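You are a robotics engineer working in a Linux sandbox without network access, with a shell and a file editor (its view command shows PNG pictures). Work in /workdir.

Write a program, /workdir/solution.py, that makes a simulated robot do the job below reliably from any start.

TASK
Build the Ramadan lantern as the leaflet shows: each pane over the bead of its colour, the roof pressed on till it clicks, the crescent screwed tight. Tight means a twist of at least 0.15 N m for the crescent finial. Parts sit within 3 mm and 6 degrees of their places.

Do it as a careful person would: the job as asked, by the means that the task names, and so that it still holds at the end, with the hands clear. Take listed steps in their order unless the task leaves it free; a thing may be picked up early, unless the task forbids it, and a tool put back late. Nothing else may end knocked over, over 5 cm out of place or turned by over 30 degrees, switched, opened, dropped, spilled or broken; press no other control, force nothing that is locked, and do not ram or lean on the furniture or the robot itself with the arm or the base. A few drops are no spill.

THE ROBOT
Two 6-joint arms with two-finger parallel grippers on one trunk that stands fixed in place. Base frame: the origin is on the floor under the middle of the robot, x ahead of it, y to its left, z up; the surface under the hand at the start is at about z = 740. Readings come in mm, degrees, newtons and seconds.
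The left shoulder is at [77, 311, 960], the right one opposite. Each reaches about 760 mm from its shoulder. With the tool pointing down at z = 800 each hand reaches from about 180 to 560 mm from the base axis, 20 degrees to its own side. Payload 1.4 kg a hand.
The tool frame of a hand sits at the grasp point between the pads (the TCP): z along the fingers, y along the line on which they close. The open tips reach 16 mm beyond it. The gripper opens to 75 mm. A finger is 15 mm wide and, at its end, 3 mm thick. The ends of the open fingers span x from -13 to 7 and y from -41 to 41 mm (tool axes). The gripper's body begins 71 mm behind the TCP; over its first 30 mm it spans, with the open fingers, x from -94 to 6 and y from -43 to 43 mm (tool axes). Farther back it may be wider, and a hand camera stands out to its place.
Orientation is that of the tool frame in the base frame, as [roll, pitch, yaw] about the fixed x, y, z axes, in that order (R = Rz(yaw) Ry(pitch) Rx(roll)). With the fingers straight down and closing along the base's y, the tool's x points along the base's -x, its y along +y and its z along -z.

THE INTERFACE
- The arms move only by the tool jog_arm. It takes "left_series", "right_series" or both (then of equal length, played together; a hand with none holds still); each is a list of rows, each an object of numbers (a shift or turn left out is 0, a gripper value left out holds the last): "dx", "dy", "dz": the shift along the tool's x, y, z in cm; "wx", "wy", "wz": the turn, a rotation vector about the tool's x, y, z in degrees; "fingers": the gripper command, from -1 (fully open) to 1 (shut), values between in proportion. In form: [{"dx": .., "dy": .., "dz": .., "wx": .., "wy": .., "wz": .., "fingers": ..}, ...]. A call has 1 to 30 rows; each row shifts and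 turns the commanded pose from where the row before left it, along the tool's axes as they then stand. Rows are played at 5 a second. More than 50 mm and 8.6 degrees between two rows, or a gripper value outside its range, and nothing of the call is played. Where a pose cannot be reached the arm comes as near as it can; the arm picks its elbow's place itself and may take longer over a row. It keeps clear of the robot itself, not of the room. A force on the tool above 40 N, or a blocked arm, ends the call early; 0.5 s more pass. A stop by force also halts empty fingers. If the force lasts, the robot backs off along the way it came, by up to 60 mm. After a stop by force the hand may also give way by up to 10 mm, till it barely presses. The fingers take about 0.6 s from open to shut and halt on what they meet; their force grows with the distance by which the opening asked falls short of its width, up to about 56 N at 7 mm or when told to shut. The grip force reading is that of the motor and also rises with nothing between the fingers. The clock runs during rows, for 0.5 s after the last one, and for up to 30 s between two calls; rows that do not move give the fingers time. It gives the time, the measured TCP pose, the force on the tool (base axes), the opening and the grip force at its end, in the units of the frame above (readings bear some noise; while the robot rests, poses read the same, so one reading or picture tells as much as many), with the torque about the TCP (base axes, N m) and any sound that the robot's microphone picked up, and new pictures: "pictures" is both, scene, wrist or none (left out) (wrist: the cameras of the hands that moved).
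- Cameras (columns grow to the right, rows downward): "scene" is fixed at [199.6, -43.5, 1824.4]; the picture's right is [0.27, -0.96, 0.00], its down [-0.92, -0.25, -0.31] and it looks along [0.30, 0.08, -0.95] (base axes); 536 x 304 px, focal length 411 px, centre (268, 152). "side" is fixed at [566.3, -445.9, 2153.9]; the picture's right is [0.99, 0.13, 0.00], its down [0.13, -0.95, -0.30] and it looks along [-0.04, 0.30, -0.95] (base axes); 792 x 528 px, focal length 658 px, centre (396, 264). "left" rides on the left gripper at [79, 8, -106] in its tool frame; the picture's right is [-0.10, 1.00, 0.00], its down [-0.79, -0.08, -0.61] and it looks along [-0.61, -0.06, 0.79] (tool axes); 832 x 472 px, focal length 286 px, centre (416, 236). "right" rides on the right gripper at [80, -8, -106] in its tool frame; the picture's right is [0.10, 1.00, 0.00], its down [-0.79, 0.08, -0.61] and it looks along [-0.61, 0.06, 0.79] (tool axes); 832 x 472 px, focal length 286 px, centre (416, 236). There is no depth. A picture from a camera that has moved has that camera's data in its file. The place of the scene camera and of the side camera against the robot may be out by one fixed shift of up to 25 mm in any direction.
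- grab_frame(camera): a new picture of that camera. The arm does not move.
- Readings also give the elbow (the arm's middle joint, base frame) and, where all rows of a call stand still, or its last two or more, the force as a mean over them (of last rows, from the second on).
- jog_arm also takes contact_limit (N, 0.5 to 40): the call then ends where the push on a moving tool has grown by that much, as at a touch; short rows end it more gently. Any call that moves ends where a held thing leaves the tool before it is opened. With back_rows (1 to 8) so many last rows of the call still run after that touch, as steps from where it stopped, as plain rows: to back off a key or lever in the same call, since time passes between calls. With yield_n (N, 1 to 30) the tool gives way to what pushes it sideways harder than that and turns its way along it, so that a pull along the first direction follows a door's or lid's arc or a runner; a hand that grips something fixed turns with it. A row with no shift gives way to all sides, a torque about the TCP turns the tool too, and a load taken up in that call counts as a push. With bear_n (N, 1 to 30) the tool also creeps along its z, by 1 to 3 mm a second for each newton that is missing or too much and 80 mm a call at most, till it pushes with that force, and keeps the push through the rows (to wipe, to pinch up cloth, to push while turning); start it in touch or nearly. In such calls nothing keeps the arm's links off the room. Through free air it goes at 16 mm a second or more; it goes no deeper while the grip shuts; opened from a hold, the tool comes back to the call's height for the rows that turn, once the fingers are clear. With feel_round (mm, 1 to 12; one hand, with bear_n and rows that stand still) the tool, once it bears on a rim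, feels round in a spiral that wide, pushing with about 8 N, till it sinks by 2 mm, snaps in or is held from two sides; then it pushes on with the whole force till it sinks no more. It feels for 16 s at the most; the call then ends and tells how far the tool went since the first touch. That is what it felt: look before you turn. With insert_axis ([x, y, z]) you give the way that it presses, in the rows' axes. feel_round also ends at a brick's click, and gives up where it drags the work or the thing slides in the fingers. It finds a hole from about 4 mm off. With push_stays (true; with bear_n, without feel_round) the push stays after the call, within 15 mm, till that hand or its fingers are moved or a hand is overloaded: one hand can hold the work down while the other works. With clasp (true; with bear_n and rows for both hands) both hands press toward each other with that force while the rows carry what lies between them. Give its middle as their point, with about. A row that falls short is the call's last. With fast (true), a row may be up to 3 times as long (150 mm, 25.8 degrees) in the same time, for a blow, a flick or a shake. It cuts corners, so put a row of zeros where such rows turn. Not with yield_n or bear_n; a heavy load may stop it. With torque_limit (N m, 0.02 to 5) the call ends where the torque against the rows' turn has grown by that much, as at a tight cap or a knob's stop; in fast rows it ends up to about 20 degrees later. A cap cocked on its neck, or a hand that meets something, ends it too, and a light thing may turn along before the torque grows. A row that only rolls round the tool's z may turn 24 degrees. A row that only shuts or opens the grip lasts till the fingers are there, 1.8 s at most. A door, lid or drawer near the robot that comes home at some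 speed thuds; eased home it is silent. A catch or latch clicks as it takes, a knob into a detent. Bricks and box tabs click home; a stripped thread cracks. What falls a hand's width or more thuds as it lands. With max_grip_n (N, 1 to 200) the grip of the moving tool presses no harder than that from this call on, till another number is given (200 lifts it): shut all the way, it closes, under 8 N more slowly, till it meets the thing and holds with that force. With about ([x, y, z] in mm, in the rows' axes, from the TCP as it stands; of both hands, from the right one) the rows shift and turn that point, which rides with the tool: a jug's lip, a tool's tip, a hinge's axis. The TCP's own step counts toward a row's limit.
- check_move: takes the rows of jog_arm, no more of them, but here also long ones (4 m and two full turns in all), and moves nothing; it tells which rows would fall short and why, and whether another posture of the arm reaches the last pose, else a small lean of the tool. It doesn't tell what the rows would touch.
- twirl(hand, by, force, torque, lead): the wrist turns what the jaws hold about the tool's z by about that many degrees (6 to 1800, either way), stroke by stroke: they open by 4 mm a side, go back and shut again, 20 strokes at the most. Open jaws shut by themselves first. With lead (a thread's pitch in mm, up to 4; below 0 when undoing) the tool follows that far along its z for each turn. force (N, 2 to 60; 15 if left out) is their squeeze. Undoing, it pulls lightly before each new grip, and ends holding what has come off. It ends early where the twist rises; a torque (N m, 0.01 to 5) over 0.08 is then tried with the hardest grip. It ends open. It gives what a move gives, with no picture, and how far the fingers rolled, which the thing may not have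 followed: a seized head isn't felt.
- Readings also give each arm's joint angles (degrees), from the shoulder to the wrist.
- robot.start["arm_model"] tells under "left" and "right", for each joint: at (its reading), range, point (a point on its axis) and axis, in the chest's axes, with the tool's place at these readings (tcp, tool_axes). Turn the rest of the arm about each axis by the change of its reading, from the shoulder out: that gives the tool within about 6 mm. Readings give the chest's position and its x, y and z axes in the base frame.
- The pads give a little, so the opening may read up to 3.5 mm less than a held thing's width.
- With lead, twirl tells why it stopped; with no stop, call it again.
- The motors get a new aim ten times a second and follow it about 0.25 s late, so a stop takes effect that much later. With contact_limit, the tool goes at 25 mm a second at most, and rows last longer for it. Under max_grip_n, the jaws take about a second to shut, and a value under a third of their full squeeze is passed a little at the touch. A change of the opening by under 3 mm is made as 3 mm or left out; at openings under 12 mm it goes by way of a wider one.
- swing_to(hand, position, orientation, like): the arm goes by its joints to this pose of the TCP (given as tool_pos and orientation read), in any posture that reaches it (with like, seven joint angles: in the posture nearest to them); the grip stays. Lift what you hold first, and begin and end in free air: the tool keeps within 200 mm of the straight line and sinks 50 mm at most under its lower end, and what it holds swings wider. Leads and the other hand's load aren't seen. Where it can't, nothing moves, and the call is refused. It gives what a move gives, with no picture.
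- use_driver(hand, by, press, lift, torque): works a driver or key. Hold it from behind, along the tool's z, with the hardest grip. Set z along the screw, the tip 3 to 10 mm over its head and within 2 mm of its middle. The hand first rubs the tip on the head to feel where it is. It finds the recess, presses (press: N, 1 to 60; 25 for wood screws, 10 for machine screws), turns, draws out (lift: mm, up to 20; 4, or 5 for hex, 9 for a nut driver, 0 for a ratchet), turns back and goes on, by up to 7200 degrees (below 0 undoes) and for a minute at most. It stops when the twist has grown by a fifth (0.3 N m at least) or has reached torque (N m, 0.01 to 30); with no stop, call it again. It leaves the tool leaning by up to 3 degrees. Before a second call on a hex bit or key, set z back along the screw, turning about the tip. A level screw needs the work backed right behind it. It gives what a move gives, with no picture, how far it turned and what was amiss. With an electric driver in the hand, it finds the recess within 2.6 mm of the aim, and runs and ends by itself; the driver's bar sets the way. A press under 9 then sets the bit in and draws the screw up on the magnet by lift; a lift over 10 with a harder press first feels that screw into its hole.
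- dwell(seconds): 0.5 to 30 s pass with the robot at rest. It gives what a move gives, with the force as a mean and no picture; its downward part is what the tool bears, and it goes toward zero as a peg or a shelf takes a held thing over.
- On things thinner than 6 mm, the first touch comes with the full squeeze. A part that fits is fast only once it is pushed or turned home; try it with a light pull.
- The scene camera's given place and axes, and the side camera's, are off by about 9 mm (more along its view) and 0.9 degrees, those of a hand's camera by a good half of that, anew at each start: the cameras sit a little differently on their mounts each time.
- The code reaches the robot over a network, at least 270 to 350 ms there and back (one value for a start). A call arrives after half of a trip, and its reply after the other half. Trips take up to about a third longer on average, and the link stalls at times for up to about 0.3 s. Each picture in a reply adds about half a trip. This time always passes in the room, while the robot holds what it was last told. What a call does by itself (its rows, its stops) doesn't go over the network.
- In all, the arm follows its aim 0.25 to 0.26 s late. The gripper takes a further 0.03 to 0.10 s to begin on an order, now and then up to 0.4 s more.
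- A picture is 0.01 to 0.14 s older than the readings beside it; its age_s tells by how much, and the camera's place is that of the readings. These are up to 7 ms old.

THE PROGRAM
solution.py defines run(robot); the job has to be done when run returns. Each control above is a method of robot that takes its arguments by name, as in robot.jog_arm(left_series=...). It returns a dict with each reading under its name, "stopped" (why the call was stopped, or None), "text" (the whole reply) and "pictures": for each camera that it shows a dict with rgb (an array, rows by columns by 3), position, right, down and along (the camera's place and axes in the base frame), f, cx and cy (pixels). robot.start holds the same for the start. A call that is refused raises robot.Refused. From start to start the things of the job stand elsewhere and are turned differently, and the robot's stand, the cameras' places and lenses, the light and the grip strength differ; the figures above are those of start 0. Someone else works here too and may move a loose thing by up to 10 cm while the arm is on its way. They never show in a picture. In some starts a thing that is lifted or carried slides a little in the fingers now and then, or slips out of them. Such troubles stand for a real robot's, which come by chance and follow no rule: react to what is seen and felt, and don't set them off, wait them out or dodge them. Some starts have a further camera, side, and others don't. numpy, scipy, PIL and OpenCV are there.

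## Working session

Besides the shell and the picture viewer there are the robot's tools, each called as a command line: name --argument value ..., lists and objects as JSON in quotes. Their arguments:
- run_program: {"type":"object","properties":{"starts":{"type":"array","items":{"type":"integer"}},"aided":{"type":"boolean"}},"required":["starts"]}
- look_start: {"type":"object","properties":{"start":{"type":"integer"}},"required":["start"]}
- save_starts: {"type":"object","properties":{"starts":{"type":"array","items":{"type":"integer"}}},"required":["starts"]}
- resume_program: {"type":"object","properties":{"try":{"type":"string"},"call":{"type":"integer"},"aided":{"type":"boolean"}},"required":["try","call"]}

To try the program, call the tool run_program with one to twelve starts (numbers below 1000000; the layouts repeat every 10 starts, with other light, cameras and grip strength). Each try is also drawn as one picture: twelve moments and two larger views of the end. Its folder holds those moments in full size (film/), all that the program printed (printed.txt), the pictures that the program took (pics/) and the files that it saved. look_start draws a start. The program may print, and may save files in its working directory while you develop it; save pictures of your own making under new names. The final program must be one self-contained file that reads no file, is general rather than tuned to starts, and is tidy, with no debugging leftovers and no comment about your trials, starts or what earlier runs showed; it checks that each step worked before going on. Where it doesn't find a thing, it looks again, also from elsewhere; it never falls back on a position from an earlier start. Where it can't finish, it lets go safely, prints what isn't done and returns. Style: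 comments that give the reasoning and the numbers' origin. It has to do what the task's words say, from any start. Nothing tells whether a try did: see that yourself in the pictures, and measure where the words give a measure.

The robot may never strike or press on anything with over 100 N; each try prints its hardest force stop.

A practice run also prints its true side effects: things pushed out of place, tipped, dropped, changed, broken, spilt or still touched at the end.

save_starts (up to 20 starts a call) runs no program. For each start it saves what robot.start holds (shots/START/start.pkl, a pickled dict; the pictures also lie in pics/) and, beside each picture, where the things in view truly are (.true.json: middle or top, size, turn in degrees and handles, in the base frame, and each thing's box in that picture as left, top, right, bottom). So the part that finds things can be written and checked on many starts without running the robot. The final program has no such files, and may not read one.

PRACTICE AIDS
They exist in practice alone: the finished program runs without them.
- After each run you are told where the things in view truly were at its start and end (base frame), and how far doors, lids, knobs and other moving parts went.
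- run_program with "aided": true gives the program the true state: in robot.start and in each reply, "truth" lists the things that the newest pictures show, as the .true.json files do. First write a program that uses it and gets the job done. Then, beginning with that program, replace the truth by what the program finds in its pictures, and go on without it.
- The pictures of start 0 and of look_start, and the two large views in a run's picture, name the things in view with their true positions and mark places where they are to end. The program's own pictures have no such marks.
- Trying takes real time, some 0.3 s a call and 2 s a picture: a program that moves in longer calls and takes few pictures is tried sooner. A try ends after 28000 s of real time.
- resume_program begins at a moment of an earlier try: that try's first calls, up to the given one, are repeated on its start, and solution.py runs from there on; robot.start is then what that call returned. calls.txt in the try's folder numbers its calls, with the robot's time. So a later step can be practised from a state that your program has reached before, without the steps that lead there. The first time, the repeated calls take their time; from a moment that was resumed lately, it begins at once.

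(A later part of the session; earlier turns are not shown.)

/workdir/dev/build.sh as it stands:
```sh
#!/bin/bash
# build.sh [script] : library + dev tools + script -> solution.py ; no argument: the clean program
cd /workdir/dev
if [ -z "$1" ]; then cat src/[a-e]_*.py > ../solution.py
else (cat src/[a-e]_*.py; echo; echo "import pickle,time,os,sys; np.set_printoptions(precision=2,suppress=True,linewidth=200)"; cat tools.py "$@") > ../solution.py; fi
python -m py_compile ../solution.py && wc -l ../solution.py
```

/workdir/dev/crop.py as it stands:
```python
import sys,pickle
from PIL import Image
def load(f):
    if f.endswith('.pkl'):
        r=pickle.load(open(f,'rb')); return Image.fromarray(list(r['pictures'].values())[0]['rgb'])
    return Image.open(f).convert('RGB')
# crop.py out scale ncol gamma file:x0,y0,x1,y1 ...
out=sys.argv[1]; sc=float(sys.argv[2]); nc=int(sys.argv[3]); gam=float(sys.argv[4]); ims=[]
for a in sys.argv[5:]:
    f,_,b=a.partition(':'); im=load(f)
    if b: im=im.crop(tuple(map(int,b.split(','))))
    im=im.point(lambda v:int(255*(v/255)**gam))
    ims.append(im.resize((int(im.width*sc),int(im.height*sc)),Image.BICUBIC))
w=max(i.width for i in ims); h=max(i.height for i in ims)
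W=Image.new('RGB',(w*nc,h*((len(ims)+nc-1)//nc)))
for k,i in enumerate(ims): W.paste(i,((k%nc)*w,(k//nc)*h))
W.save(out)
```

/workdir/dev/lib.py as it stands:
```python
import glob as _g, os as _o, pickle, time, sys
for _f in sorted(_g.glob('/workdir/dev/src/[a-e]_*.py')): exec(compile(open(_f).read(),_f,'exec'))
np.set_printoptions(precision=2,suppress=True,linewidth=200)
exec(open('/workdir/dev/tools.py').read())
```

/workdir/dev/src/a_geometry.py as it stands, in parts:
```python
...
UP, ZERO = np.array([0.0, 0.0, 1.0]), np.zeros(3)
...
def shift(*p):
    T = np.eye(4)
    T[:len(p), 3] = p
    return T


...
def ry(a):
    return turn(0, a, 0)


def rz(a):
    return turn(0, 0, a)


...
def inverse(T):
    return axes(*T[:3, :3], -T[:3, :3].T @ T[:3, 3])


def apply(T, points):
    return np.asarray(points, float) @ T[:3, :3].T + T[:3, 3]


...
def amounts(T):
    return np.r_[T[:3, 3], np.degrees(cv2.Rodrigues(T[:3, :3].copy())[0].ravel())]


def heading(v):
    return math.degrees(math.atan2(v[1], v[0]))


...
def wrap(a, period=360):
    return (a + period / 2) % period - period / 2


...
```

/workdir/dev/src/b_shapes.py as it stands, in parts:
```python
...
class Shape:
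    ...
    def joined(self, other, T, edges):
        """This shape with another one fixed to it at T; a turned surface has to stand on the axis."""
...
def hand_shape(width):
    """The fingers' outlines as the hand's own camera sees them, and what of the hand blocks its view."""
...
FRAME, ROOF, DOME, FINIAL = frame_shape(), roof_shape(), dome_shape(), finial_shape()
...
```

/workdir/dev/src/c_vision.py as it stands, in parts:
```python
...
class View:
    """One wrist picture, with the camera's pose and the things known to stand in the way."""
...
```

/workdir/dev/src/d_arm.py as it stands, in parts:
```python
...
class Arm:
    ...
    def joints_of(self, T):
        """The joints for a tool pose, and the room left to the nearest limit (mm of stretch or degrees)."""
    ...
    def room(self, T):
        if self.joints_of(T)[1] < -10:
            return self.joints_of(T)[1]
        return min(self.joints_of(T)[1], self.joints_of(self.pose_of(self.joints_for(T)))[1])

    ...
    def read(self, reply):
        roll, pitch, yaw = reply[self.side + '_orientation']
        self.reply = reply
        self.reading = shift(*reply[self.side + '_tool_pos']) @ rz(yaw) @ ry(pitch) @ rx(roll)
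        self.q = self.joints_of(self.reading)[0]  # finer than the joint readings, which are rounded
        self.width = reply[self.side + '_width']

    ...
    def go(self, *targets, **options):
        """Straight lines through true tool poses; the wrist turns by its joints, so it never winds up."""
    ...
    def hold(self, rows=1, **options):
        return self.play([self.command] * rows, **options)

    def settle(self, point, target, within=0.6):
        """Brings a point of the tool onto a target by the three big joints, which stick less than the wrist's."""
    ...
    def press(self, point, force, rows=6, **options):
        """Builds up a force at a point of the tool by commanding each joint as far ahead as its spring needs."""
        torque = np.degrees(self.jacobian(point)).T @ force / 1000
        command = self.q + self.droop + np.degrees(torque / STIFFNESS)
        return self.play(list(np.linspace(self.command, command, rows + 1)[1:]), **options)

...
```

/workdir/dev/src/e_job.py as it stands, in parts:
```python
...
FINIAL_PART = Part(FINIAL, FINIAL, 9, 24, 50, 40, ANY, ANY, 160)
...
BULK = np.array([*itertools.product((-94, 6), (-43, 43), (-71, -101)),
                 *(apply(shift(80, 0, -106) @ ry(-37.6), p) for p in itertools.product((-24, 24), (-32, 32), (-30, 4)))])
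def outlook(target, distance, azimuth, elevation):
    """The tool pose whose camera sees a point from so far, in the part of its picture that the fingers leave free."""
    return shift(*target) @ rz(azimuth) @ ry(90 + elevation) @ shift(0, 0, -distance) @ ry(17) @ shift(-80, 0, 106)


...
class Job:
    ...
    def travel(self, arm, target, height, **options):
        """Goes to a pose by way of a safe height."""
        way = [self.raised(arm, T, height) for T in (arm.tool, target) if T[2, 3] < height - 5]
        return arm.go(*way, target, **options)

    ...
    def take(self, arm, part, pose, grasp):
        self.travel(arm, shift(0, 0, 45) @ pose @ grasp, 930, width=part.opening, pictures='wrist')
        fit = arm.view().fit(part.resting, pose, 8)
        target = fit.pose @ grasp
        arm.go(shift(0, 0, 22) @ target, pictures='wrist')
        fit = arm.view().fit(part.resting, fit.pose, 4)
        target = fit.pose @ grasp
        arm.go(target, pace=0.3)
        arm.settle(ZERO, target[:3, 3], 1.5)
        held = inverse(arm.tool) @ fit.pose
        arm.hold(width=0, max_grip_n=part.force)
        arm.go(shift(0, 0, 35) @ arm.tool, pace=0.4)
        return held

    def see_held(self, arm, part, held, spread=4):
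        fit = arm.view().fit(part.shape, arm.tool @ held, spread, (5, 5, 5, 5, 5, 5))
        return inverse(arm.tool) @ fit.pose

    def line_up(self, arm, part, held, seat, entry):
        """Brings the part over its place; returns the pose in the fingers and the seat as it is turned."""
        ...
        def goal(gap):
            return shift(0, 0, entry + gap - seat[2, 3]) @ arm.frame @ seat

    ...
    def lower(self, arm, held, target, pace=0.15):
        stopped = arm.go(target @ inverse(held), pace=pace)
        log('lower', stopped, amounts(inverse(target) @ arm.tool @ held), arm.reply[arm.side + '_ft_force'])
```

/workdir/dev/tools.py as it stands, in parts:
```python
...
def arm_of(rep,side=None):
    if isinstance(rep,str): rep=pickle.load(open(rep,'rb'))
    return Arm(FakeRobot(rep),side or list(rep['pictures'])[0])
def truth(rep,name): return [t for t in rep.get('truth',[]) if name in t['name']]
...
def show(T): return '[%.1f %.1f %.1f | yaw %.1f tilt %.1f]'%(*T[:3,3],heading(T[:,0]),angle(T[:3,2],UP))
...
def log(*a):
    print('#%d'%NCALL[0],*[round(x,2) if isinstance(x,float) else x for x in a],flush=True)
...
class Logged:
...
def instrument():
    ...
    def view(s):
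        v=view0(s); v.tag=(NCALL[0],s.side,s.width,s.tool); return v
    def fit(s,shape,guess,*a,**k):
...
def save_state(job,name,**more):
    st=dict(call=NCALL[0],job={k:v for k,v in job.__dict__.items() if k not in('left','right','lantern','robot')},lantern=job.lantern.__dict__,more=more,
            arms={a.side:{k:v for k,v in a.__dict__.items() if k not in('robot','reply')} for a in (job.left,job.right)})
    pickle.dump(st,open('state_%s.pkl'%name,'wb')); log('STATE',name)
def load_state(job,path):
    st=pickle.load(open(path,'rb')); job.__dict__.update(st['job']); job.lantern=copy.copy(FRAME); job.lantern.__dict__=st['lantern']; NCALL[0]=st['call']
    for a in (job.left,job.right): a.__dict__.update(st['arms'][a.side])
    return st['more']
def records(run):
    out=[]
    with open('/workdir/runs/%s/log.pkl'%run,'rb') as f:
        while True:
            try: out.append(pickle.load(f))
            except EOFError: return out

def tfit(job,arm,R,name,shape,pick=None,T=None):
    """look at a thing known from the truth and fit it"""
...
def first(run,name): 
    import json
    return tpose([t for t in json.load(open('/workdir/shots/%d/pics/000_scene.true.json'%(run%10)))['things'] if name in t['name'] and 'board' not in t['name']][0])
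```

View /workdir/pics/m.png

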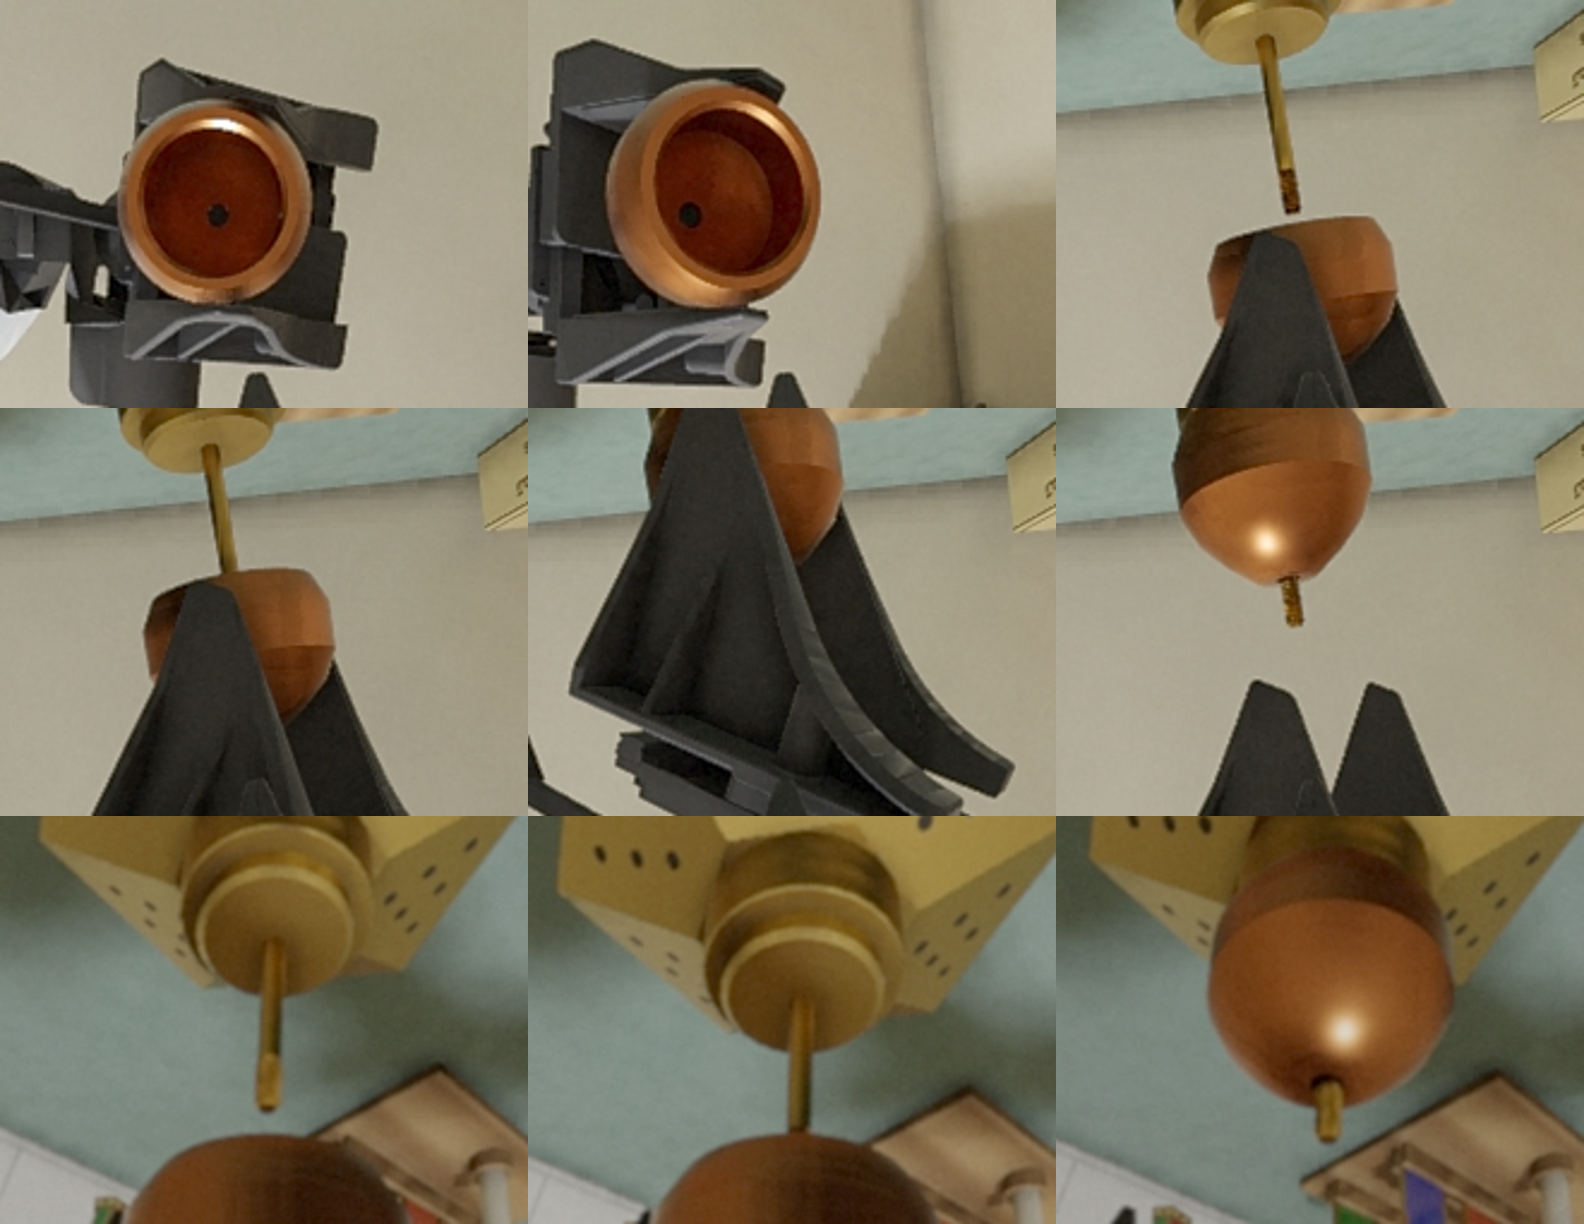

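```bash
cd /workdir/dev; python - <<'E'
from lib import *
a=arm_of('../shots/4/start.pkl','right')
for n in range(10):
    F=first(n,'finial'); fy=first(n,'frame')[1,3]; goal=shift(305,np.clip(0,fy-40,fy+100),972)
    out=[]
    for side in range(0,360,90):
      for pitch in range(40,181,10):
        g=shift(0,0,9)@rz(side)@ry(pitch)
        for flip in (0,180):
            G=g@rz(flip); T=F@G
            if abs(T[2,1])>.3 or apply(T,BULK)[:,2].min()<762 or T[2,2]>-.5: continue
            r=min(a.room(T),a.room(shift(0,0,45)@T))
            if r<3: continue
            pl=[(int(a.room(goal@rz(b)@G)),b) for b in range(0,360,15)]
            best=max(pl); out.append((pitch,flip,int(r),best[0],int(wrap(heading((goal@rz(best[1])@G)[:,2])))))
    print(n,show(F),'crescent to',round(heading(F[:,2])),out)
E
```

```text
0 [417.3 -423.9 756.4 | yaw 22.0 tilt 106.0] crescent to -68 [(40, 0, 47, -79, 60), (50, 0, 55, -71, 74), (60, 0, 54, -57, 60), (70, 0, 44, -35, 60), (80, 0, 33, -6, 60), (90, 0, 22, 20, 90), (100, 0, 9, 28, 90)]
1 [428.9 -356.8 771.1 | yaw 8.0 tilt 124.0] crescent to -82 [(40, 0, 46, -79, 60), (40, 180, 23, -68, 60), (50, 0, 44, -71, 74), (50, 180, 19, -64, 60), (60, 0, 39, -57, 60), (60, 180, 14, -59, 60), (70, 0, 33, -35, 60), (70, 180, 10, -50, 74), (80, 0, 26, -6, 60), (80, 180, 4, -43, 0), (90, 0, 18, 20, 90)]
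2 [517.2 -358.1 768.4 | yaw -16.0 tilt 106.0] crescent to -106 [(40, 0, 10, -79, 60), (40, 180, 10, -68, 60), (50, 0, 16, -71, 74), (50, 180, 18, -64, 60), (60, 0, 20, -57, 60), (60, 180, 23, -59, 60), (70, 0, 24, -35, 60), (70, 180, 27, -50, 74), (80, 0, 28, -6, 60), (80, 180, 30, -43, 0), (90, 0, 31, 20, 90), (90, 180, 32, -36, -15), (100, 0, 32, 28, 90), (100, 180, 31, 9, 120), (110, 0, 31, 36, 90), (110, 180, 27, 18, 120)]
3 [355.6 -307.9 752.1 | yaw 56.0 tilt 88.0] crescent to -34 [(60, 0, 24, -57, 60), (70, 0, 32, -35, 60), (80, 0, 41, -6, 60), (90, 0, 51, 20, 90), (100, 0, 40, 28, 90), (110, 0, 29, 36, 90), (120, 0, 17, 45, 15)]
4 [408.5 -446.4 756.4 | yaw -109.0 tilt 106.0] crescent to 161 [(60, 180, 19, -59, 60), (70, 180, 34, -50, 74), (80, 180, 49, -43, 0), (90, 180, 54, -36, -15), (100, 180, 43, 9, 120), (110, 180, 32, 18, 120)]
5 [430.5 -527.4 756.4 | yaw -10.0 tilt 106.0] crescent to -100 [(40, 0, 46, -86, 74), (50, 0, 47, -78, 60), (50, 180, 18, -71, 60), (60, 0, 42, -65, 60), (60, 180, 15, -66, 60), (70, 0, 35, -41, 45), (70, 180, 12, -58, 74), (80, 0, 28, -7, 45), (80, 180, 8, -43, 90), (90, 0, 19, 17, 90), (90, 180, 4, -35, 120), (100, 0, 8, 24, 90)]
6 [436.0 -502.0 752.1 | yaw -129.0 tilt 88.0] crescent to 141 [(80, 180, 10, -43, 0), (90, 180, 28, -36, -15), (100, 180, 45, 9, 120), (110, 180, 61, 18, 120), (120, 180, 54, 28, -15), (130, 180, 43, 27, -15)]
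7 [416.3 -540.2 768.4 | yaw -166.0 tilt 106.0] crescent to 104 [(60, 180, 11, -71, 60), (70, 180, 25, -63, 74), (80, 180, 38, -50, 90), (90, 180, 50, -34, 120), (100, 180, 62, 8, 105), (110, 180, 55, 18, 105)]
8 [602.0 -419.0 751.6 | yaw -105.0 tilt 87.0] crescent to 165 [(110, 180, 12, 18, 105), (120, 180, 54, 26, -15), (130, 180, 64, 23, -15)]
9 [427.6 -390.8 770.1 | yaw -56.0 tilt 119.0] crescent to -146 [(40, 180, 17, -68, 60), (50, 180, 28, -64, 60), (60, 180, 38, -59, 60), (70, 180, 48, -50, 74), (80, 180, 56, -43, 0), (90, 180, 49, -36, -15), (100, 180, 42, 9, 120)]
```

```bash
cd /workdir/dev; cat > x_three.py <<'E'
def run(robot):
    instrument(); R=Logged(robot); job=Job(R); m=load_state(job,'/workdir/runs/012_start104/state_dome.pkl'); a=job.right; L=job.left; job.safe=1030
    job.lantern=job.lantern.joined(DOME,shift(0,0,176),True)
    P=FINIAL_PART; pose=tfit(job,a,R,'finial',P.resting,T=first(4,'finial')); seat=shift(0,0,218)
    G=[shift(0,0,9)@rz(s)@ry(110)@rz(180) for s in range(0,360,5)]
    g=min((g for g in G if (pose@g)[2,2]<0),key=lambda g:abs((pose@g)[2,1])); log(a.room(pose@g),show(pose@g))
    held=job.take(a,P,pose,g); log('width',a.width)
    held=job.see_held(a,P,held); log(amounts(inverse(held)@inverse(g)))
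    D=shift(380,-80,1130)@rz(95)@ry(-90)
    T=max((D@rz(k)@inverse(held) for k in range(0,360,15)),key=lambda T:min(a.room(T),15)-abs(a.joints_of(T)[0][5])*.1); log(a.room(T),a.joints_of(T)[0])
    L.go(shift(0,40,100)@L.tool)
    job.travel(a,T,1050); held=job.see_held(a,P,held)
    for az,d in ((-85,190),(-60,170)):
        V=outlook(D[:3,3],d,az,5); log(L.room(V)); L.go(V,width=0,pictures='wrist')
    save_state(job,'shown',held=held)
    for b in range(0,360,15):
        T=a.frame@shift(0,0,240)@rz(b)@inverse(held); log(b,int(a.room(T)),a.joints_of(T)[0].round(0))
E
./build.sh x_three.py
```

```text
977 ../solution.py
```

resume_program --try "012_start104" --call 81 --aided true

```text
start 104: the program ran to its end; ended at 195 s after 17 calls; force stops 0; side effects: none; picture: runs/013_start104/film.png
truly, at the start (base frame, mm): lantern frame middle [516.0, -16.0, 804.0], turned 88.0 degrees; tall wax candle middle [412.0, 324.0, 795.0], turned -85.0 degrees; red pane middle [477.0, 330.0, 803.0], turned -85.0 degrees; green pane middle [470.0, 406.0, 803.0], turned -85.0 degrees; blue pane middle [483.0, 254.0, 803.0], turned -85.0 degrees; red pane middle [543.0, 412.0, 803.0], turned -85.0 degrees; green pane middle [556.0, 261.0, 803.0], turned -85.0 degrees; blue pane middle [549.0, 336.0, 803.0], turned -85.0 degrees; copper dome middle [518.0, -421.0, 773.0], turned -132.0 degrees; lantern roof middle [396.0, -270.0, 808.0], turned -59.0 degrees; crescent finial middle [384.0, -438.0, 749.0], turned -109.0 degrees; roof board middle [485.0, -300.0, 746.0], turned -90.0 degrees; pane board middle [482.0, 331.0, 756.0], turned -85.0 degrees
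truly, at the end (base frame, mm): lantern frame middle [310.0, -51.0, 804.0], turned 26.0 degrees; tall wax candle middle [412.0, 324.0, 795.0], turned -85.0 degrees; red pane middle [477.0, 330.0, 803.0], turned -85.0 degrees; green pane middle [470.0, 406.0, 803.0], turned -85.0 degrees; blue pane middle [483.0, 254.0, 803.0], turned -85.0 degrees; red pane middle [543.0, 412.0, 803.0], turned -85.0 degrees; green pane middle [556.0, 261.0, 803.0], turned -85.0 degrees; blue pane middle [549.0, 336.0, 803.0], turned -85.0 degrees; copper dome middle [310.0, -52.0, 937.0], turned -80.0 degrees; lantern roof middle [310.0, -51.0, 916.0], turned -34.0 degrees; crescent finial middle [368.0, -436.0, 749.0], turned -128.0 degrees
#82 finial 0.88 104 [397.4 -451.0 750.8 | yaw -109.1 tilt 106.5] [408.5 -446.4 756.4 | yaw -109.0 tilt 106.0]
#82 30.2 [389.3 -448.2 748.3 | yaw 160.6 tilt 143.5]
#92 width 0.5
#93 [  0.76   7.45 -13.96   6.78  -2.46   1.2 ]
#93 26.12 [ 38.22   0.02  77.54  61.88   6.58 -59.39]
#96 39.5
#97 57.44
#98 STATE shown
#98 0 -34 [ 68.  61.  52. 122. -43. -27.]
#98 15 -17 [ 71.  49.  74. 106. -52. -37.]
#98 30 2 [ 74.  36.  94.  85. -60. -53.]
#98 45 22 [ 76.  21. 115.  55. -65. -81.]
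#98 60 -4 [  75.    4.  137.   16.  -63. -117.]
#98 75 -28 [  71.   -8.  154.  -14.  -52. -147.]
#98 90 -47 [  63.  -16.  164.  -28.  -33. -165.]
#98 105 -60 [  49.  -21.  168.  -33.   -8. -179.]
#98 120 -50 [ 35. -19. 167. -32.  19. 169.]
#98 135 -36 [ 24. -12. 160. -25.  42. 154.]
#98 150 -14 [ 18.  -2. 147.  -5.  58. 133.]
#98 165 17 [ 16.  11. 127.  30.  65. 100.]
#98 180 20 [ 16.  28. 105.  67.  64.  66.]
#98 195 -5 [19. 42. 85. 94. 58. 43.]
#98 210 -24 [ 22.  55.  64. 113.  49.  29.]
#98 225 -42 [ 26.  69.  38. 131.  40.  20.]
#98 240 -58 [ 30.  82.  14. 146.  31.  13.]
#98 255 -59 [ 35.  82.  14. 148.  22.   8.]
#98 270 -60 [ 40.  83.  14. 149.  13.   3.]
#98 285 -61 [ 45.  83.  14. 149.   3.  -1.]
#98 300 -61 [ 50.  83.  14. 149.  -6.  -5.]
#98 315 -60 [ 54.  83.  14. 149. -15.  -9.]
#98 330 -59 [ 59.  82.  14. 147. -24. -14.]
#98 345 -57 [ 64.  81.  14. 145. -33. -20.]
```

```bash
cd /workdir/dev; df -h /workdir | tail -1; du -sh ../runs; python - <<'E'
from lib import *
R=records('013_start104')
for r in R:
    if r['kind']=='call' and r['call'] in (83,): print(r['rep']['text'][-900:])
    if r['kind']=='fit': print(r['call'],r['name'],r['caller'],round(r['score'],2),r['count'],show(r['pose']))
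    if r['kind']=='call': print(r['call'],r['name'],r['rep'].get('right_tool_pos'),r['rep'].get('right_width'),r['rep'].get('right_ft_force'),[(t['centre'],t['yaw'],t['tilt']) for t in truth(r['rep'],'finial')])
E
ls ../runs/013_start104/pics
```

```text
/dev/vda        252G  1.9G   80G   3% /
280M	../runs
82 jog_arm [306.8, -409.1, 962.3] 11.1 [2.8, -0.3, 1.7] [([384.0, -438.0, 749.0], -109.0, 106)]
82 finial tfit 0.88 104 [397.4 -451.0 750.8 | yaw -109.1 tilt 106.5]
time: 167.8
left_tool_pos: [280.6, 35.0, 1029.5]
left_orientation: [-179.7, 62.7, 105.2]
left_ft_force: [-0.6, 0.5, 0.8]
left_wrist_torque: [0.02, 0.03, -0.02]
left_width: 0.0
left_finger_force: 30.1
left_joint angles: [37.0, -21.8, 0.0, 130.0, 15.0, 56.6, -19.7]
left_elbow: [-2.0, 347.2, 1205.0]
right_tool_pos: [394.8, -454.6, 801.7]
right_orientation: [-176.7, 38.7, 166.7]
right_ft_force: [0.1, 0.4, 2.2]
right_wrist_torque: [-0.01, 0.04, -0.03]
right_width: 49.7
right_finger_force: 0.0
right_joint angles: [-25.6, 16.5, 0.0, 138.5, -13.6, 85.7, -9.6]
right_elbow: [146.1, -341.1, 1213.0]
right joints allow a turn about the tool's z of: [130.0, -110.0]
chest position: [-0.1, -0.2, 960.1]
chest axes: [[1.0, 0.0, 0.0], [0.0, 1.0, 0.0], [0.0, 0.0, 1.0]]
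83 jog_arm [394.8, -454.6, 801.7] 49.7 [0.1, 0.4, 2.2] [([384.0, -438.0, 749.0], -109.0, 106)]
83 finial take 0.79 110 [401.5 -445.9 752.4 | yaw -109.0 tilt 105.2]
84 jog_arm [400.4, -448.8, 779.3] 49.7 [-1.9, 1.1, 1.7] [([384.0, -438.0, 749.0], -109.0, 106)]
84 finial take 0.76 105 [401.9 -444.5 752.6 | yaw -109.4 tilt 105.3]
85 jog_arm [413.3, -451.3, 770.9] 49.7 [-3.0, -0.4, 7.7] [([384.0, -438.0, 749.0], -109.0, 106)]
86 jog_arm [412.4, -452.1, 770.1] 49.7 [-4.4, -0.1, 12.6] [([384.0, -438.0, 749.0], -109.0, 106)]
87 jog_arm [411.8, -452.0, 769.1] 49.7 [-5.5, 1.7, 17.0] [([384.0, -438.0, 749.0], -109.0, 106)]
88 jog_arm [411.3, -451.1, 768.3] 49.4 [-5.1, 0.5, 19.8] [([384.0, -438.0, 749.0], -109.0, 106)]
89 jog_arm [410.6, -451.8, 766.6] 49.7 [-6.1, 0.9, 22.1] [([384.0, -438.0, 749.0], -109.0, 106)]
90 jog_arm [410.2, -451.3, 766.0] 49.7 [-5.3, 1.7, 23.0] [([384.0, -438.0, 749.0], -109.0, 106)]
91 jog_arm [407.1, -449.3, 755.9] 0.3 [-0.4, 1.1, 14.8] [([368.0, -435.0, 749.0], -128.0, 106)]
92 jog_arm [407.0, -448.8, 787.8] 0.5 [0.0, 0.7, -1.9] [([368.0, -436.0, 749.0], -128.0, 106)]
93 grab_frame None None None [([368.0, -436.0, 749.0], -128.0, 106)]
93 finial see_held 0.22 91 [398.0 -442.1 773.2 | yaw -107.3 tilt 104.5]
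94 jog_arm [407.2, -448.7, 787.9] 0.5 [0.5, -0.1, -1.3] [([368.0, -436.0, 749.0], -128.0, 106)]
95 jog_arm [381.5, -71.7, 1145.0] 0.5 [-0.5, -2.1, -1.9] [([368.0, -436.0, 749.0], -128.0, 106)]
96 grab_frame None None None [([368.0, -436.0, 749.0], -128.0, 106)]
96 finial see_held 0.27 97 [380.9 -80.2 1131.8 | yaw -0.3 tilt 94.9]
97 jog_arm [381.4, -71.6, 1145.1] 0.5 [-1.1, -2.0, -2.8] [([368.0, -436.0, 749.0], -128.0, 106)]
98 jog_arm [379.5, -81.6, 1143.1] 0.5 [-1.6, -4.9, -0.4] [([368.0, -436.0, 749.0], -128.0, 106)]
105_left.json
105_left.png
107_right.json
107_right.png
108_right.json
108_right.png
109_right.json
109_right.png
120_right.json
120_right.png
124_right.json
124_right.png
125_left.json
125_left.png
126_left.json
126_left.png
```

```bash
cd /workdir; P=runs/013_start104/pics; python dev/crop.py pics/m.png 1.0 2 0.7 $P/107_right.png $P/108_right.png $P/109_right.png $P/120_right.png; ls runs/013_start104/film
```

```text
00_93s.png
01_99s.png
02_104s.png
03_119s.png
04_126s.png
05_134s.png
06_143s.png
07_152s.png
08_161s.png
09_179s.png
10_190s.png
11_195s.png
```

View /workdir/pics/m.png

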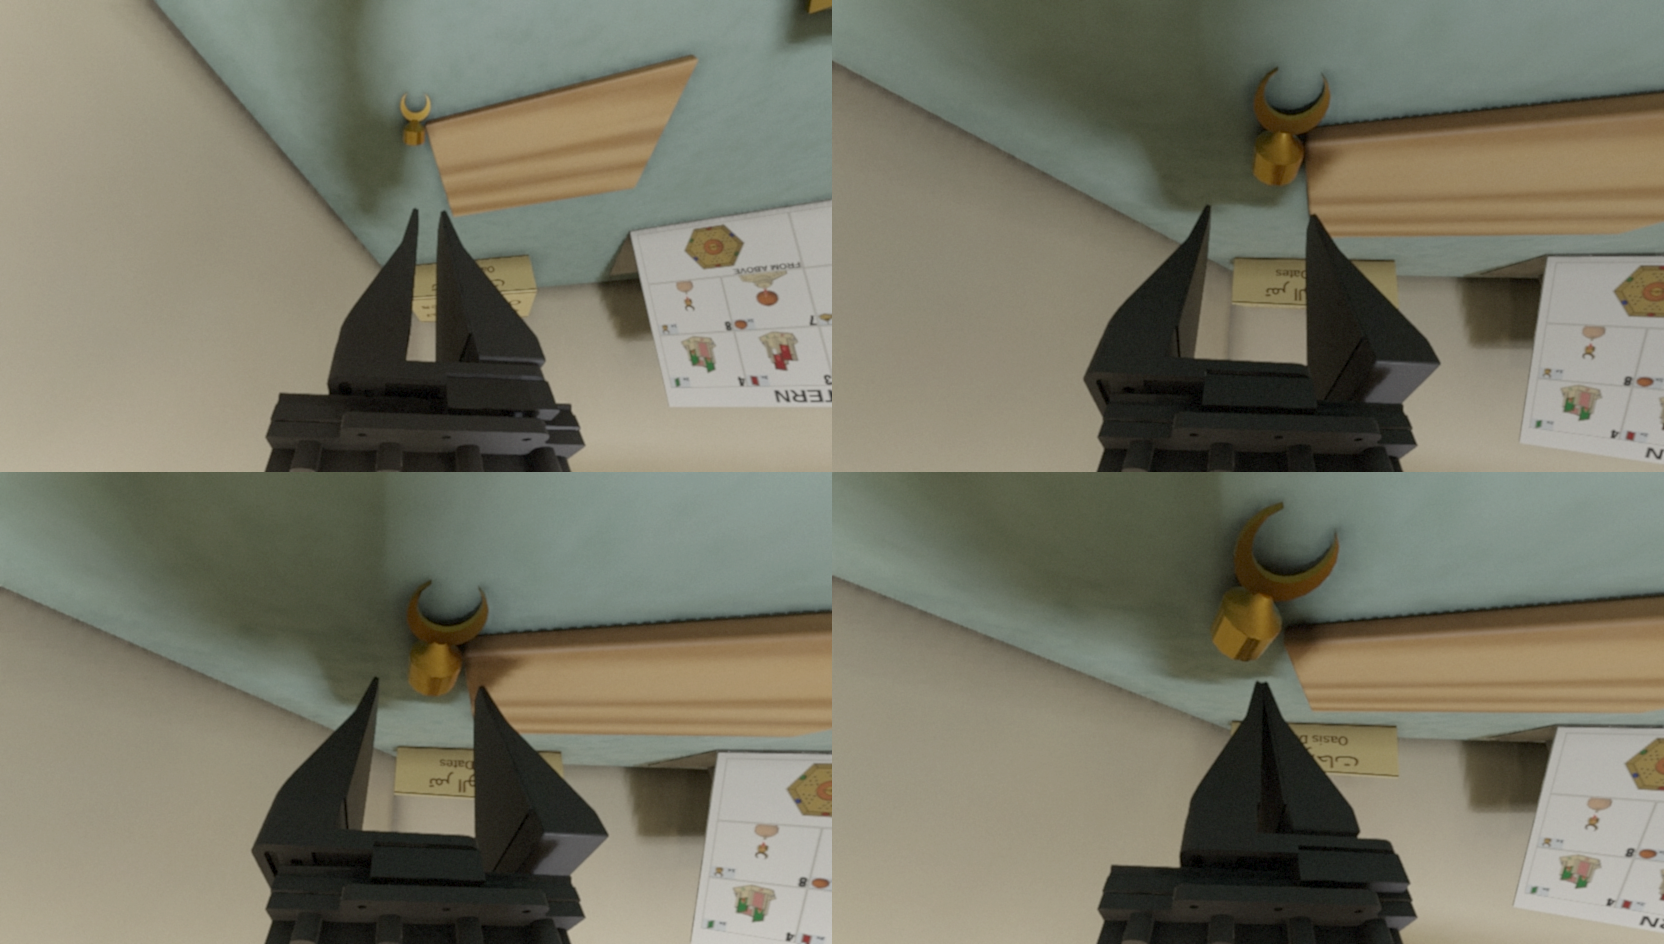

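```bash
cd /workdir/dev; python - <<'E'
p='tools.py'; s=open(p).read()
s=s.replace("v=view0(s); v.tag=(NCALL[0],s.side,s.width,s.tool); return v","v=view0(s); v.tag=(NCALL[0],s.side,s.width,s.tool); cv2.imwrite('v%03d_%s.png'%v.tag[:2],v.rgb[...,::-1],[16,1]); return v")
s+='''
def view_of(run,r):
    """the View of a logged fit"""
    n,side,width,tool=r['tag']; rgb=cv2.imread('/workdir/runs/%s/v%03d_%s.png'%(run,n,side))[...,::-1].copy()
    v=View(dict(rgb=rgb,f=r['f'],cx=416,cy=236),r['camera']); v.blockers.append((hand_shape(width),tool)); v.tag=r['tag']; return v
'''
open(p,'w').write(s)
p='src/e_job.py'; s=open(p).read()
s=s.replace('''        arm.go(target, pace=0.3)
        arm.settle(ZERO, target[:3, 3], 1.5)
''','''        arm.settle(ZERO, target[:3, 3] + 20 * UP, 1.5)
        arm.go(target, pace=0.3); log('down', amounts(inverse(target) @ arm.tool), arm.reply[arm.side + '_ft_force'])
''')
open(p,'w').write(s)
s=open('x_three.py').read()
s=s.replace("@ry(110)@rz(180) for","@ry(110)@rz(180)@shift(0,0,-10) for")
open('x_three.py','w').write(s)
E
./build.sh x_three.py
```

```text
982 ../solution.py
```

resume_program --try "012_start104" --call 81 --aided true

```text
start 104: the program ran to its end; ended at 193 s after 16 calls; force stops 0; side effects: ln finial is still touched; picture: runs/014_start104/film.png
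truly, at the start (base frame, mm): lantern frame middle [516.0, -16.0, 804.0], turned 88.0 degrees; tall wax candle middle [412.0, 324.0, 795.0], turned -85.0 degrees; red pane middle [477.0, 330.0, 803.0], turned -85.0 degrees; green pane middle [470.0, 406.0, 803.0], turned -85.0 degrees; blue pane middle [483.0, 254.0, 803.0], turned -85.0 degrees; red pane middle [543.0, 412.0, 803.0], turned -85.0 degrees; green pane middle [556.0, 261.0, 803.0], turned -85.0 degrees; blue pane middle [549.0, 336.0, 803.0], turned -85.0 degrees; copper dome middle [518.0, -421.0, 773.0], turned -132.0 degrees; lantern roof middle [396.0, -270.0, 808.0], turned -59.0 degrees; crescent finial middle [384.0, -438.0, 749.0], turned -109.0 degrees; roof board middle [485.0, -300.0, 746.0], turned -90.0 degrees; pane board middle [482.0, 331.0, 756.0], turned -85.0 degrees
truly, at the end (base frame, mm): lantern frame middle [310.0, -51.0, 804.0], turned 26.0 degrees; tall wax candle middle [412.0, 324.0, 795.0], turned -85.0 degrees; red pane middle [477.0, 330.0, 803.0], turned -85.0 degrees; green pane middle [470.0, 406.0, 803.0], turned -85.0 degrees; blue pane middle [483.0, 254.0, 803.0], turned -85.0 degrees; red pane middle [543.0, 412.0, 803.0], turned -85.0 degrees; green pane middle [556.0, 261.0, 803.0], turned -85.0 degrees; blue pane middle [549.0, 336.0, 803.0], turned -85.0 degrees; copper dome middle [310.0, -52.0, 937.0], turned -80.0 degrees; lantern roof middle [310.0, -51.0, 916.0], turned -34.0 degrees; crescent finial middle [380.0, -115.0, 1126.0], turned 7.0 degrees
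#82 finial 0.86 104 [397.4 -450.8 751.1 | yaw -109.5 tilt 106.3] [408.5 -446.4 756.4 | yaw -109.0 tilt 106.0]
#82 28.88 [383.6 -446.0 756.6 | yaw 160.3 tilt 143.7]
#89 down [-7.87  0.03 -2.24 -0.08 -1.78  0.3 ] [-2.7, 1.2, 4.9]
#91 width 24.0
#92 [ 0.99  7.15 -8.02  6.08 -6.62  3.21]
#92 28.36 [ 38.3   -3.5   80.69  59.64   4.08 -56.08]
#95 39.5
#96 57.44
#97 STATE shown
#97 0 -34 [ 69.  60.  49. 123. -44. -21.]
#97 15 -15 [ 73.  46.  73. 104. -53. -32.]
#97 30 6 [ 76.  33.  94.  82. -60. -50.]
#97 45 24 [ 77.  17. 115.  52. -64. -77.]
#97 60 2 [  77.    0.  137.   18.  -61. -111.]
#97 75 -19 [  73.  -13.  153.   -7.  -49. -137.]
#97 90 -37 [  63.  -24.  162.  -18.  -29. -156.]
#97 105 -52 [  49.  -30.  166.  -20.   -3. -170.]
#97 120 -57 [ 33. -27. 164. -18.  25. 175.]
#97 135 -38 [ 21. -17. 156.  -9.  47. 157.]
#97 150 -12 [ 16.  -4. 141.  15.  60. 130.]
#97 165 22 [ 14.  13. 120.  50.  64.  95.]
#97 180 7 [15. 29. 99. 80. 60. 66.]
#97 195 -13 [ 17.  43.  79. 102.  53.  48.]
#97 210 -31 [ 21.  56.  57. 119.  44.  36.]
#97 225 -56 [ 25.  79.  14. 145.  35.  28.]
#97 240 -59 [ 30.  80.  14. 147.  26.  22.]
#97 255 -60 [ 35.  81.  14. 148.  17.  17.]
#97 270 -66 [ 40.  81.  14. 149.   8.  12.]
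#97 285 -72 [ 45.  81.  14. 149.  -0.   8.]
#97 300 -69 [ 50.  81.  14. 149.  -9.   3.]
#97 315 -60 [ 55.  81.  14. 148. -18.  -1.]
#97 330 -58 [ 60.  80.  14. 147. -27.  -6.]
#97 345 -56 [ 65.  79.  14. 144. -36. -13.]
```

```bash
cd /workdir; P=runs/014_start104/pics; ls $P; python dev/crop.py pics/m.png 4 3 0.6 $(ls $P/*left.png | tail -2 | sed 's/$/:365,75,495,205/') $(ls $P/*right.png | tail -1 | sed 's/$/:380,130,510,260/')
```

```text
106_left.json
106_left.png
107_right.json
107_right.png
108_right.json
108_right.png
110_right.json
110_right.png
119_right.json
119_right.png
123_right.json
123_right.png
124_left.json
124_left.png
125_left.json
125_left.png
```

View /workdir/pics/m.png

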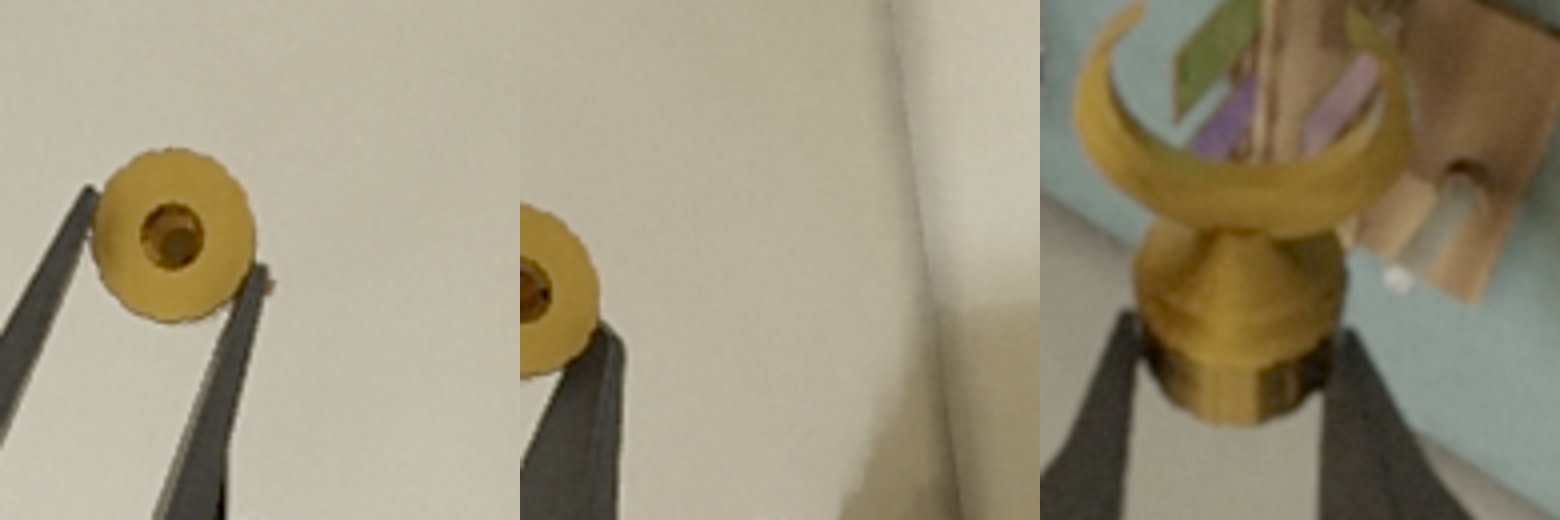

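```bash
cd /workdir/dev; cat > x_four.py <<'E'
def run(robot):
    instrument(); R=Logged(robot); job=Job(R); m=load_state(job,'/workdir/runs/014_start104/state_shown.pkl'); a=job.right; L=job.left; job.safe=1030
    P=FINIAL_PART; seat=shift(0,0,218); held=m['held']
    V=outlook(apply(a.frame,[0,0,232]),200,-75,5); L.go(shift(0,60,60)@L.tool); L.go(shift(0,30,40)@V); L.go(V)
    a.go(a.frame@shift(0,0,300)@rz(165)@inverse(held))
    held,seat=job.line_up(a,P,held,seat,232); L.hold(pictures='wrist'); save_state(job,'over',held=held,seat=seat)
    for h in (14,10,6,0):
        job.lower(a,held,shift(0,0,h)@a.frame@seat); L.hold(pictures='wrist'); log([(t['centre'],t['yaw'],t['tilt']) for t in truth(L.reply,'finial')])
    save_state(job,'on',held=held,seat=seat)
    a.press(held[:3,3],ZERO,2); a.hold(width=P.opening); L.hold(pictures='wrist'); a.go(a.tool@shift(0,0,-50),pictures='wrist'); L.hold(pictures='wrist'); log(truth(L.reply,'finial'))
    save_state(job,'set',seat=seat)
E
./build.sh x_four.py
```

```text
976 ../solution.py
```

resume_program --try "014_start104" --call 97 --aided true

```text
start 104: the program crashed; ended at 212 s after 6 calls; force stops 0; side effects: ln finial is still touched; ln dome is still touched; picture: runs/015_start104/film.png
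truly, at the start (base frame, mm): lantern frame middle [516.0, -16.0, 804.0], turned 88.0 degrees; tall wax candle middle [412.0, 324.0, 795.0], turned -85.0 degrees; red pane middle [477.0, 330.0, 803.0], turned -85.0 degrees; green pane middle [470.0, 406.0, 803.0], turned -85.0 degrees; blue pane middle [483.0, 254.0, 803.0], turned -85.0 degrees; red pane middle [543.0, 412.0, 803.0], turned -85.0 degrees; green pane middle [556.0, 261.0, 803.0], turned -85.0 degrees; blue pane middle [549.0, 336.0, 803.0], turned -85.0 degrees; copper dome middle [518.0, -421.0, 773.0], turned -132.0 degrees; lantern roof middle [396.0, -270.0, 808.0], turned -59.0 degrees; crescent finial middle [384.0, -438.0, 749.0], turned -109.0 degrees; roof board middle [485.0, -300.0, 746.0], turned -90.0 degrees; pane board middle [482.0, 331.0, 756.0], turned -85.0 degrees
truly, at the end (base frame, mm): lantern frame middle [305.0, -42.0, 814.0], turned 26.0 degrees; tall wax candle middle [412.0, 324.0, 795.0], turned -85.0 degrees; red pane middle [477.0, 330.0, 803.0], turned -85.0 degrees; green pane middle [470.0, 406.0, 803.0], turned -85.0 degrees; blue pane middle [483.0, 254.0, 803.0], turned -85.0 degrees; red pane middle [543.0, 412.0, 803.0], turned -85.0 degrees; green pane middle [556.0, 261.0, 803.0], turned -85.0 degrees; blue pane middle [549.0, 336.0, 803.0], turned -85.0 degrees; copper dome middle [296.0, -24.0, 946.0], turned -80.0 degrees; lantern roof middle [298.0, -27.0, 925.0], turned -33.0 degrees; crescent finial middle [269.0, -139.0, 910.0], turned -41.0 degrees; roof board middle [487.0, -297.0, 746.0], turned -90.0 degrees
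#102 TEXT right hand out of reach, approached as far as the arm can: row 23 (row 23: the arm would meet the other arm; short by 6.0 mm and 7.0 degrees)
#103 TEXT right hand out of reach, approached as far as the arm can: row 1 (row 1: the arm would meet the other arm; short by 1.0 mm and 7.0 degrees)
Traceback (most recent call last):
  File "solution.py", line 971, in run
    held,seat=job.line_up(a,P,held,seat,232); L.hold(pictures='wrist'); save_state(job,'over',held=held,seat=seat)
              ~~~~~~~~~~~^^^^^^^^^^^^^^^^^^^
  File "solution.py", line 862, in line_up
    self.see_lantern(arm, [(part.shape, arm.tool @ held)])
    ~~~~~~~~~~~~~~~~^^^^^^^^^^^^^^^^^^^^^^^^^^^^^^^^^^^^^^
  File "solution.py", line 739, in see_lantern
    raise Failed('the lantern is not where it was')
<run_path>.Failed: the lantern is not where it was
```

View /workdir/runs/015_start104/film.png

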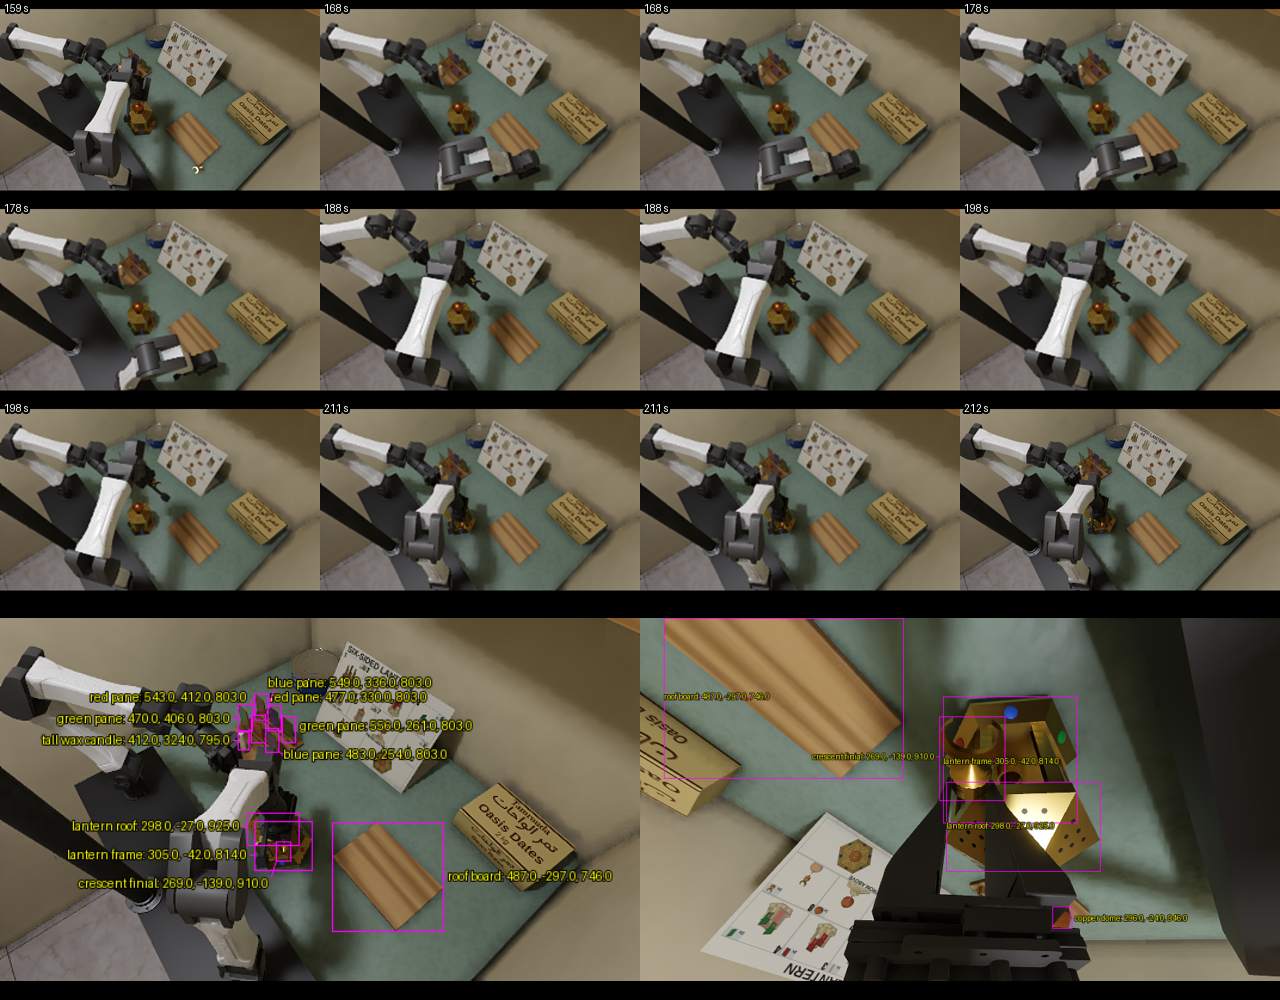

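```bash
cd /workdir/dev; cat > x_four.py <<'E'
def run(robot):
    instrument(); R=Logged(robot); job=Job(R); m=load_state(job,'/workdir/runs/014_start104/state_shown.pkl'); a=job.right; L=job.left; job.safe=1030
    P=FINIAL_PART; seat=shift(0,0,218); held=m['held']
    L.go(shift(230,420,1050)@ry(150))
    a.go(a.frame@shift(0,0,400)@rz(165)@inverse(held)); a.go(a.frame@shift(0,0,300)@rz(165)@inverse(held))
    P=P._replace(turns=(165,))
    held,seat=job.line_up(a,P,held,seat,232); save_state(job,'over',held=held,seat=seat)
    for h in (14,10,6,0):
        job.lower(a,held,shift(0,0,h)@a.frame@seat); a.hold(pictures='wrist'); log([(t['centre'],t['yaw'],t['tilt']) for t in truth(a.reply,'finial')+truth(a.reply,'dome')])
    save_state(job,'on',held=held,seat=seat)
    a.press(held[:3,3],ZERO,2); a.hold(width=P.opening,pictures='wrist'); a.go(a.tool@shift(0,0,-50),pictures='wrist'); log(truth(a.reply,'finial'))
    save_state(job,'set',seat=seat)
E
./build.sh x_four.py
```

```text
977 ../solution.py
```

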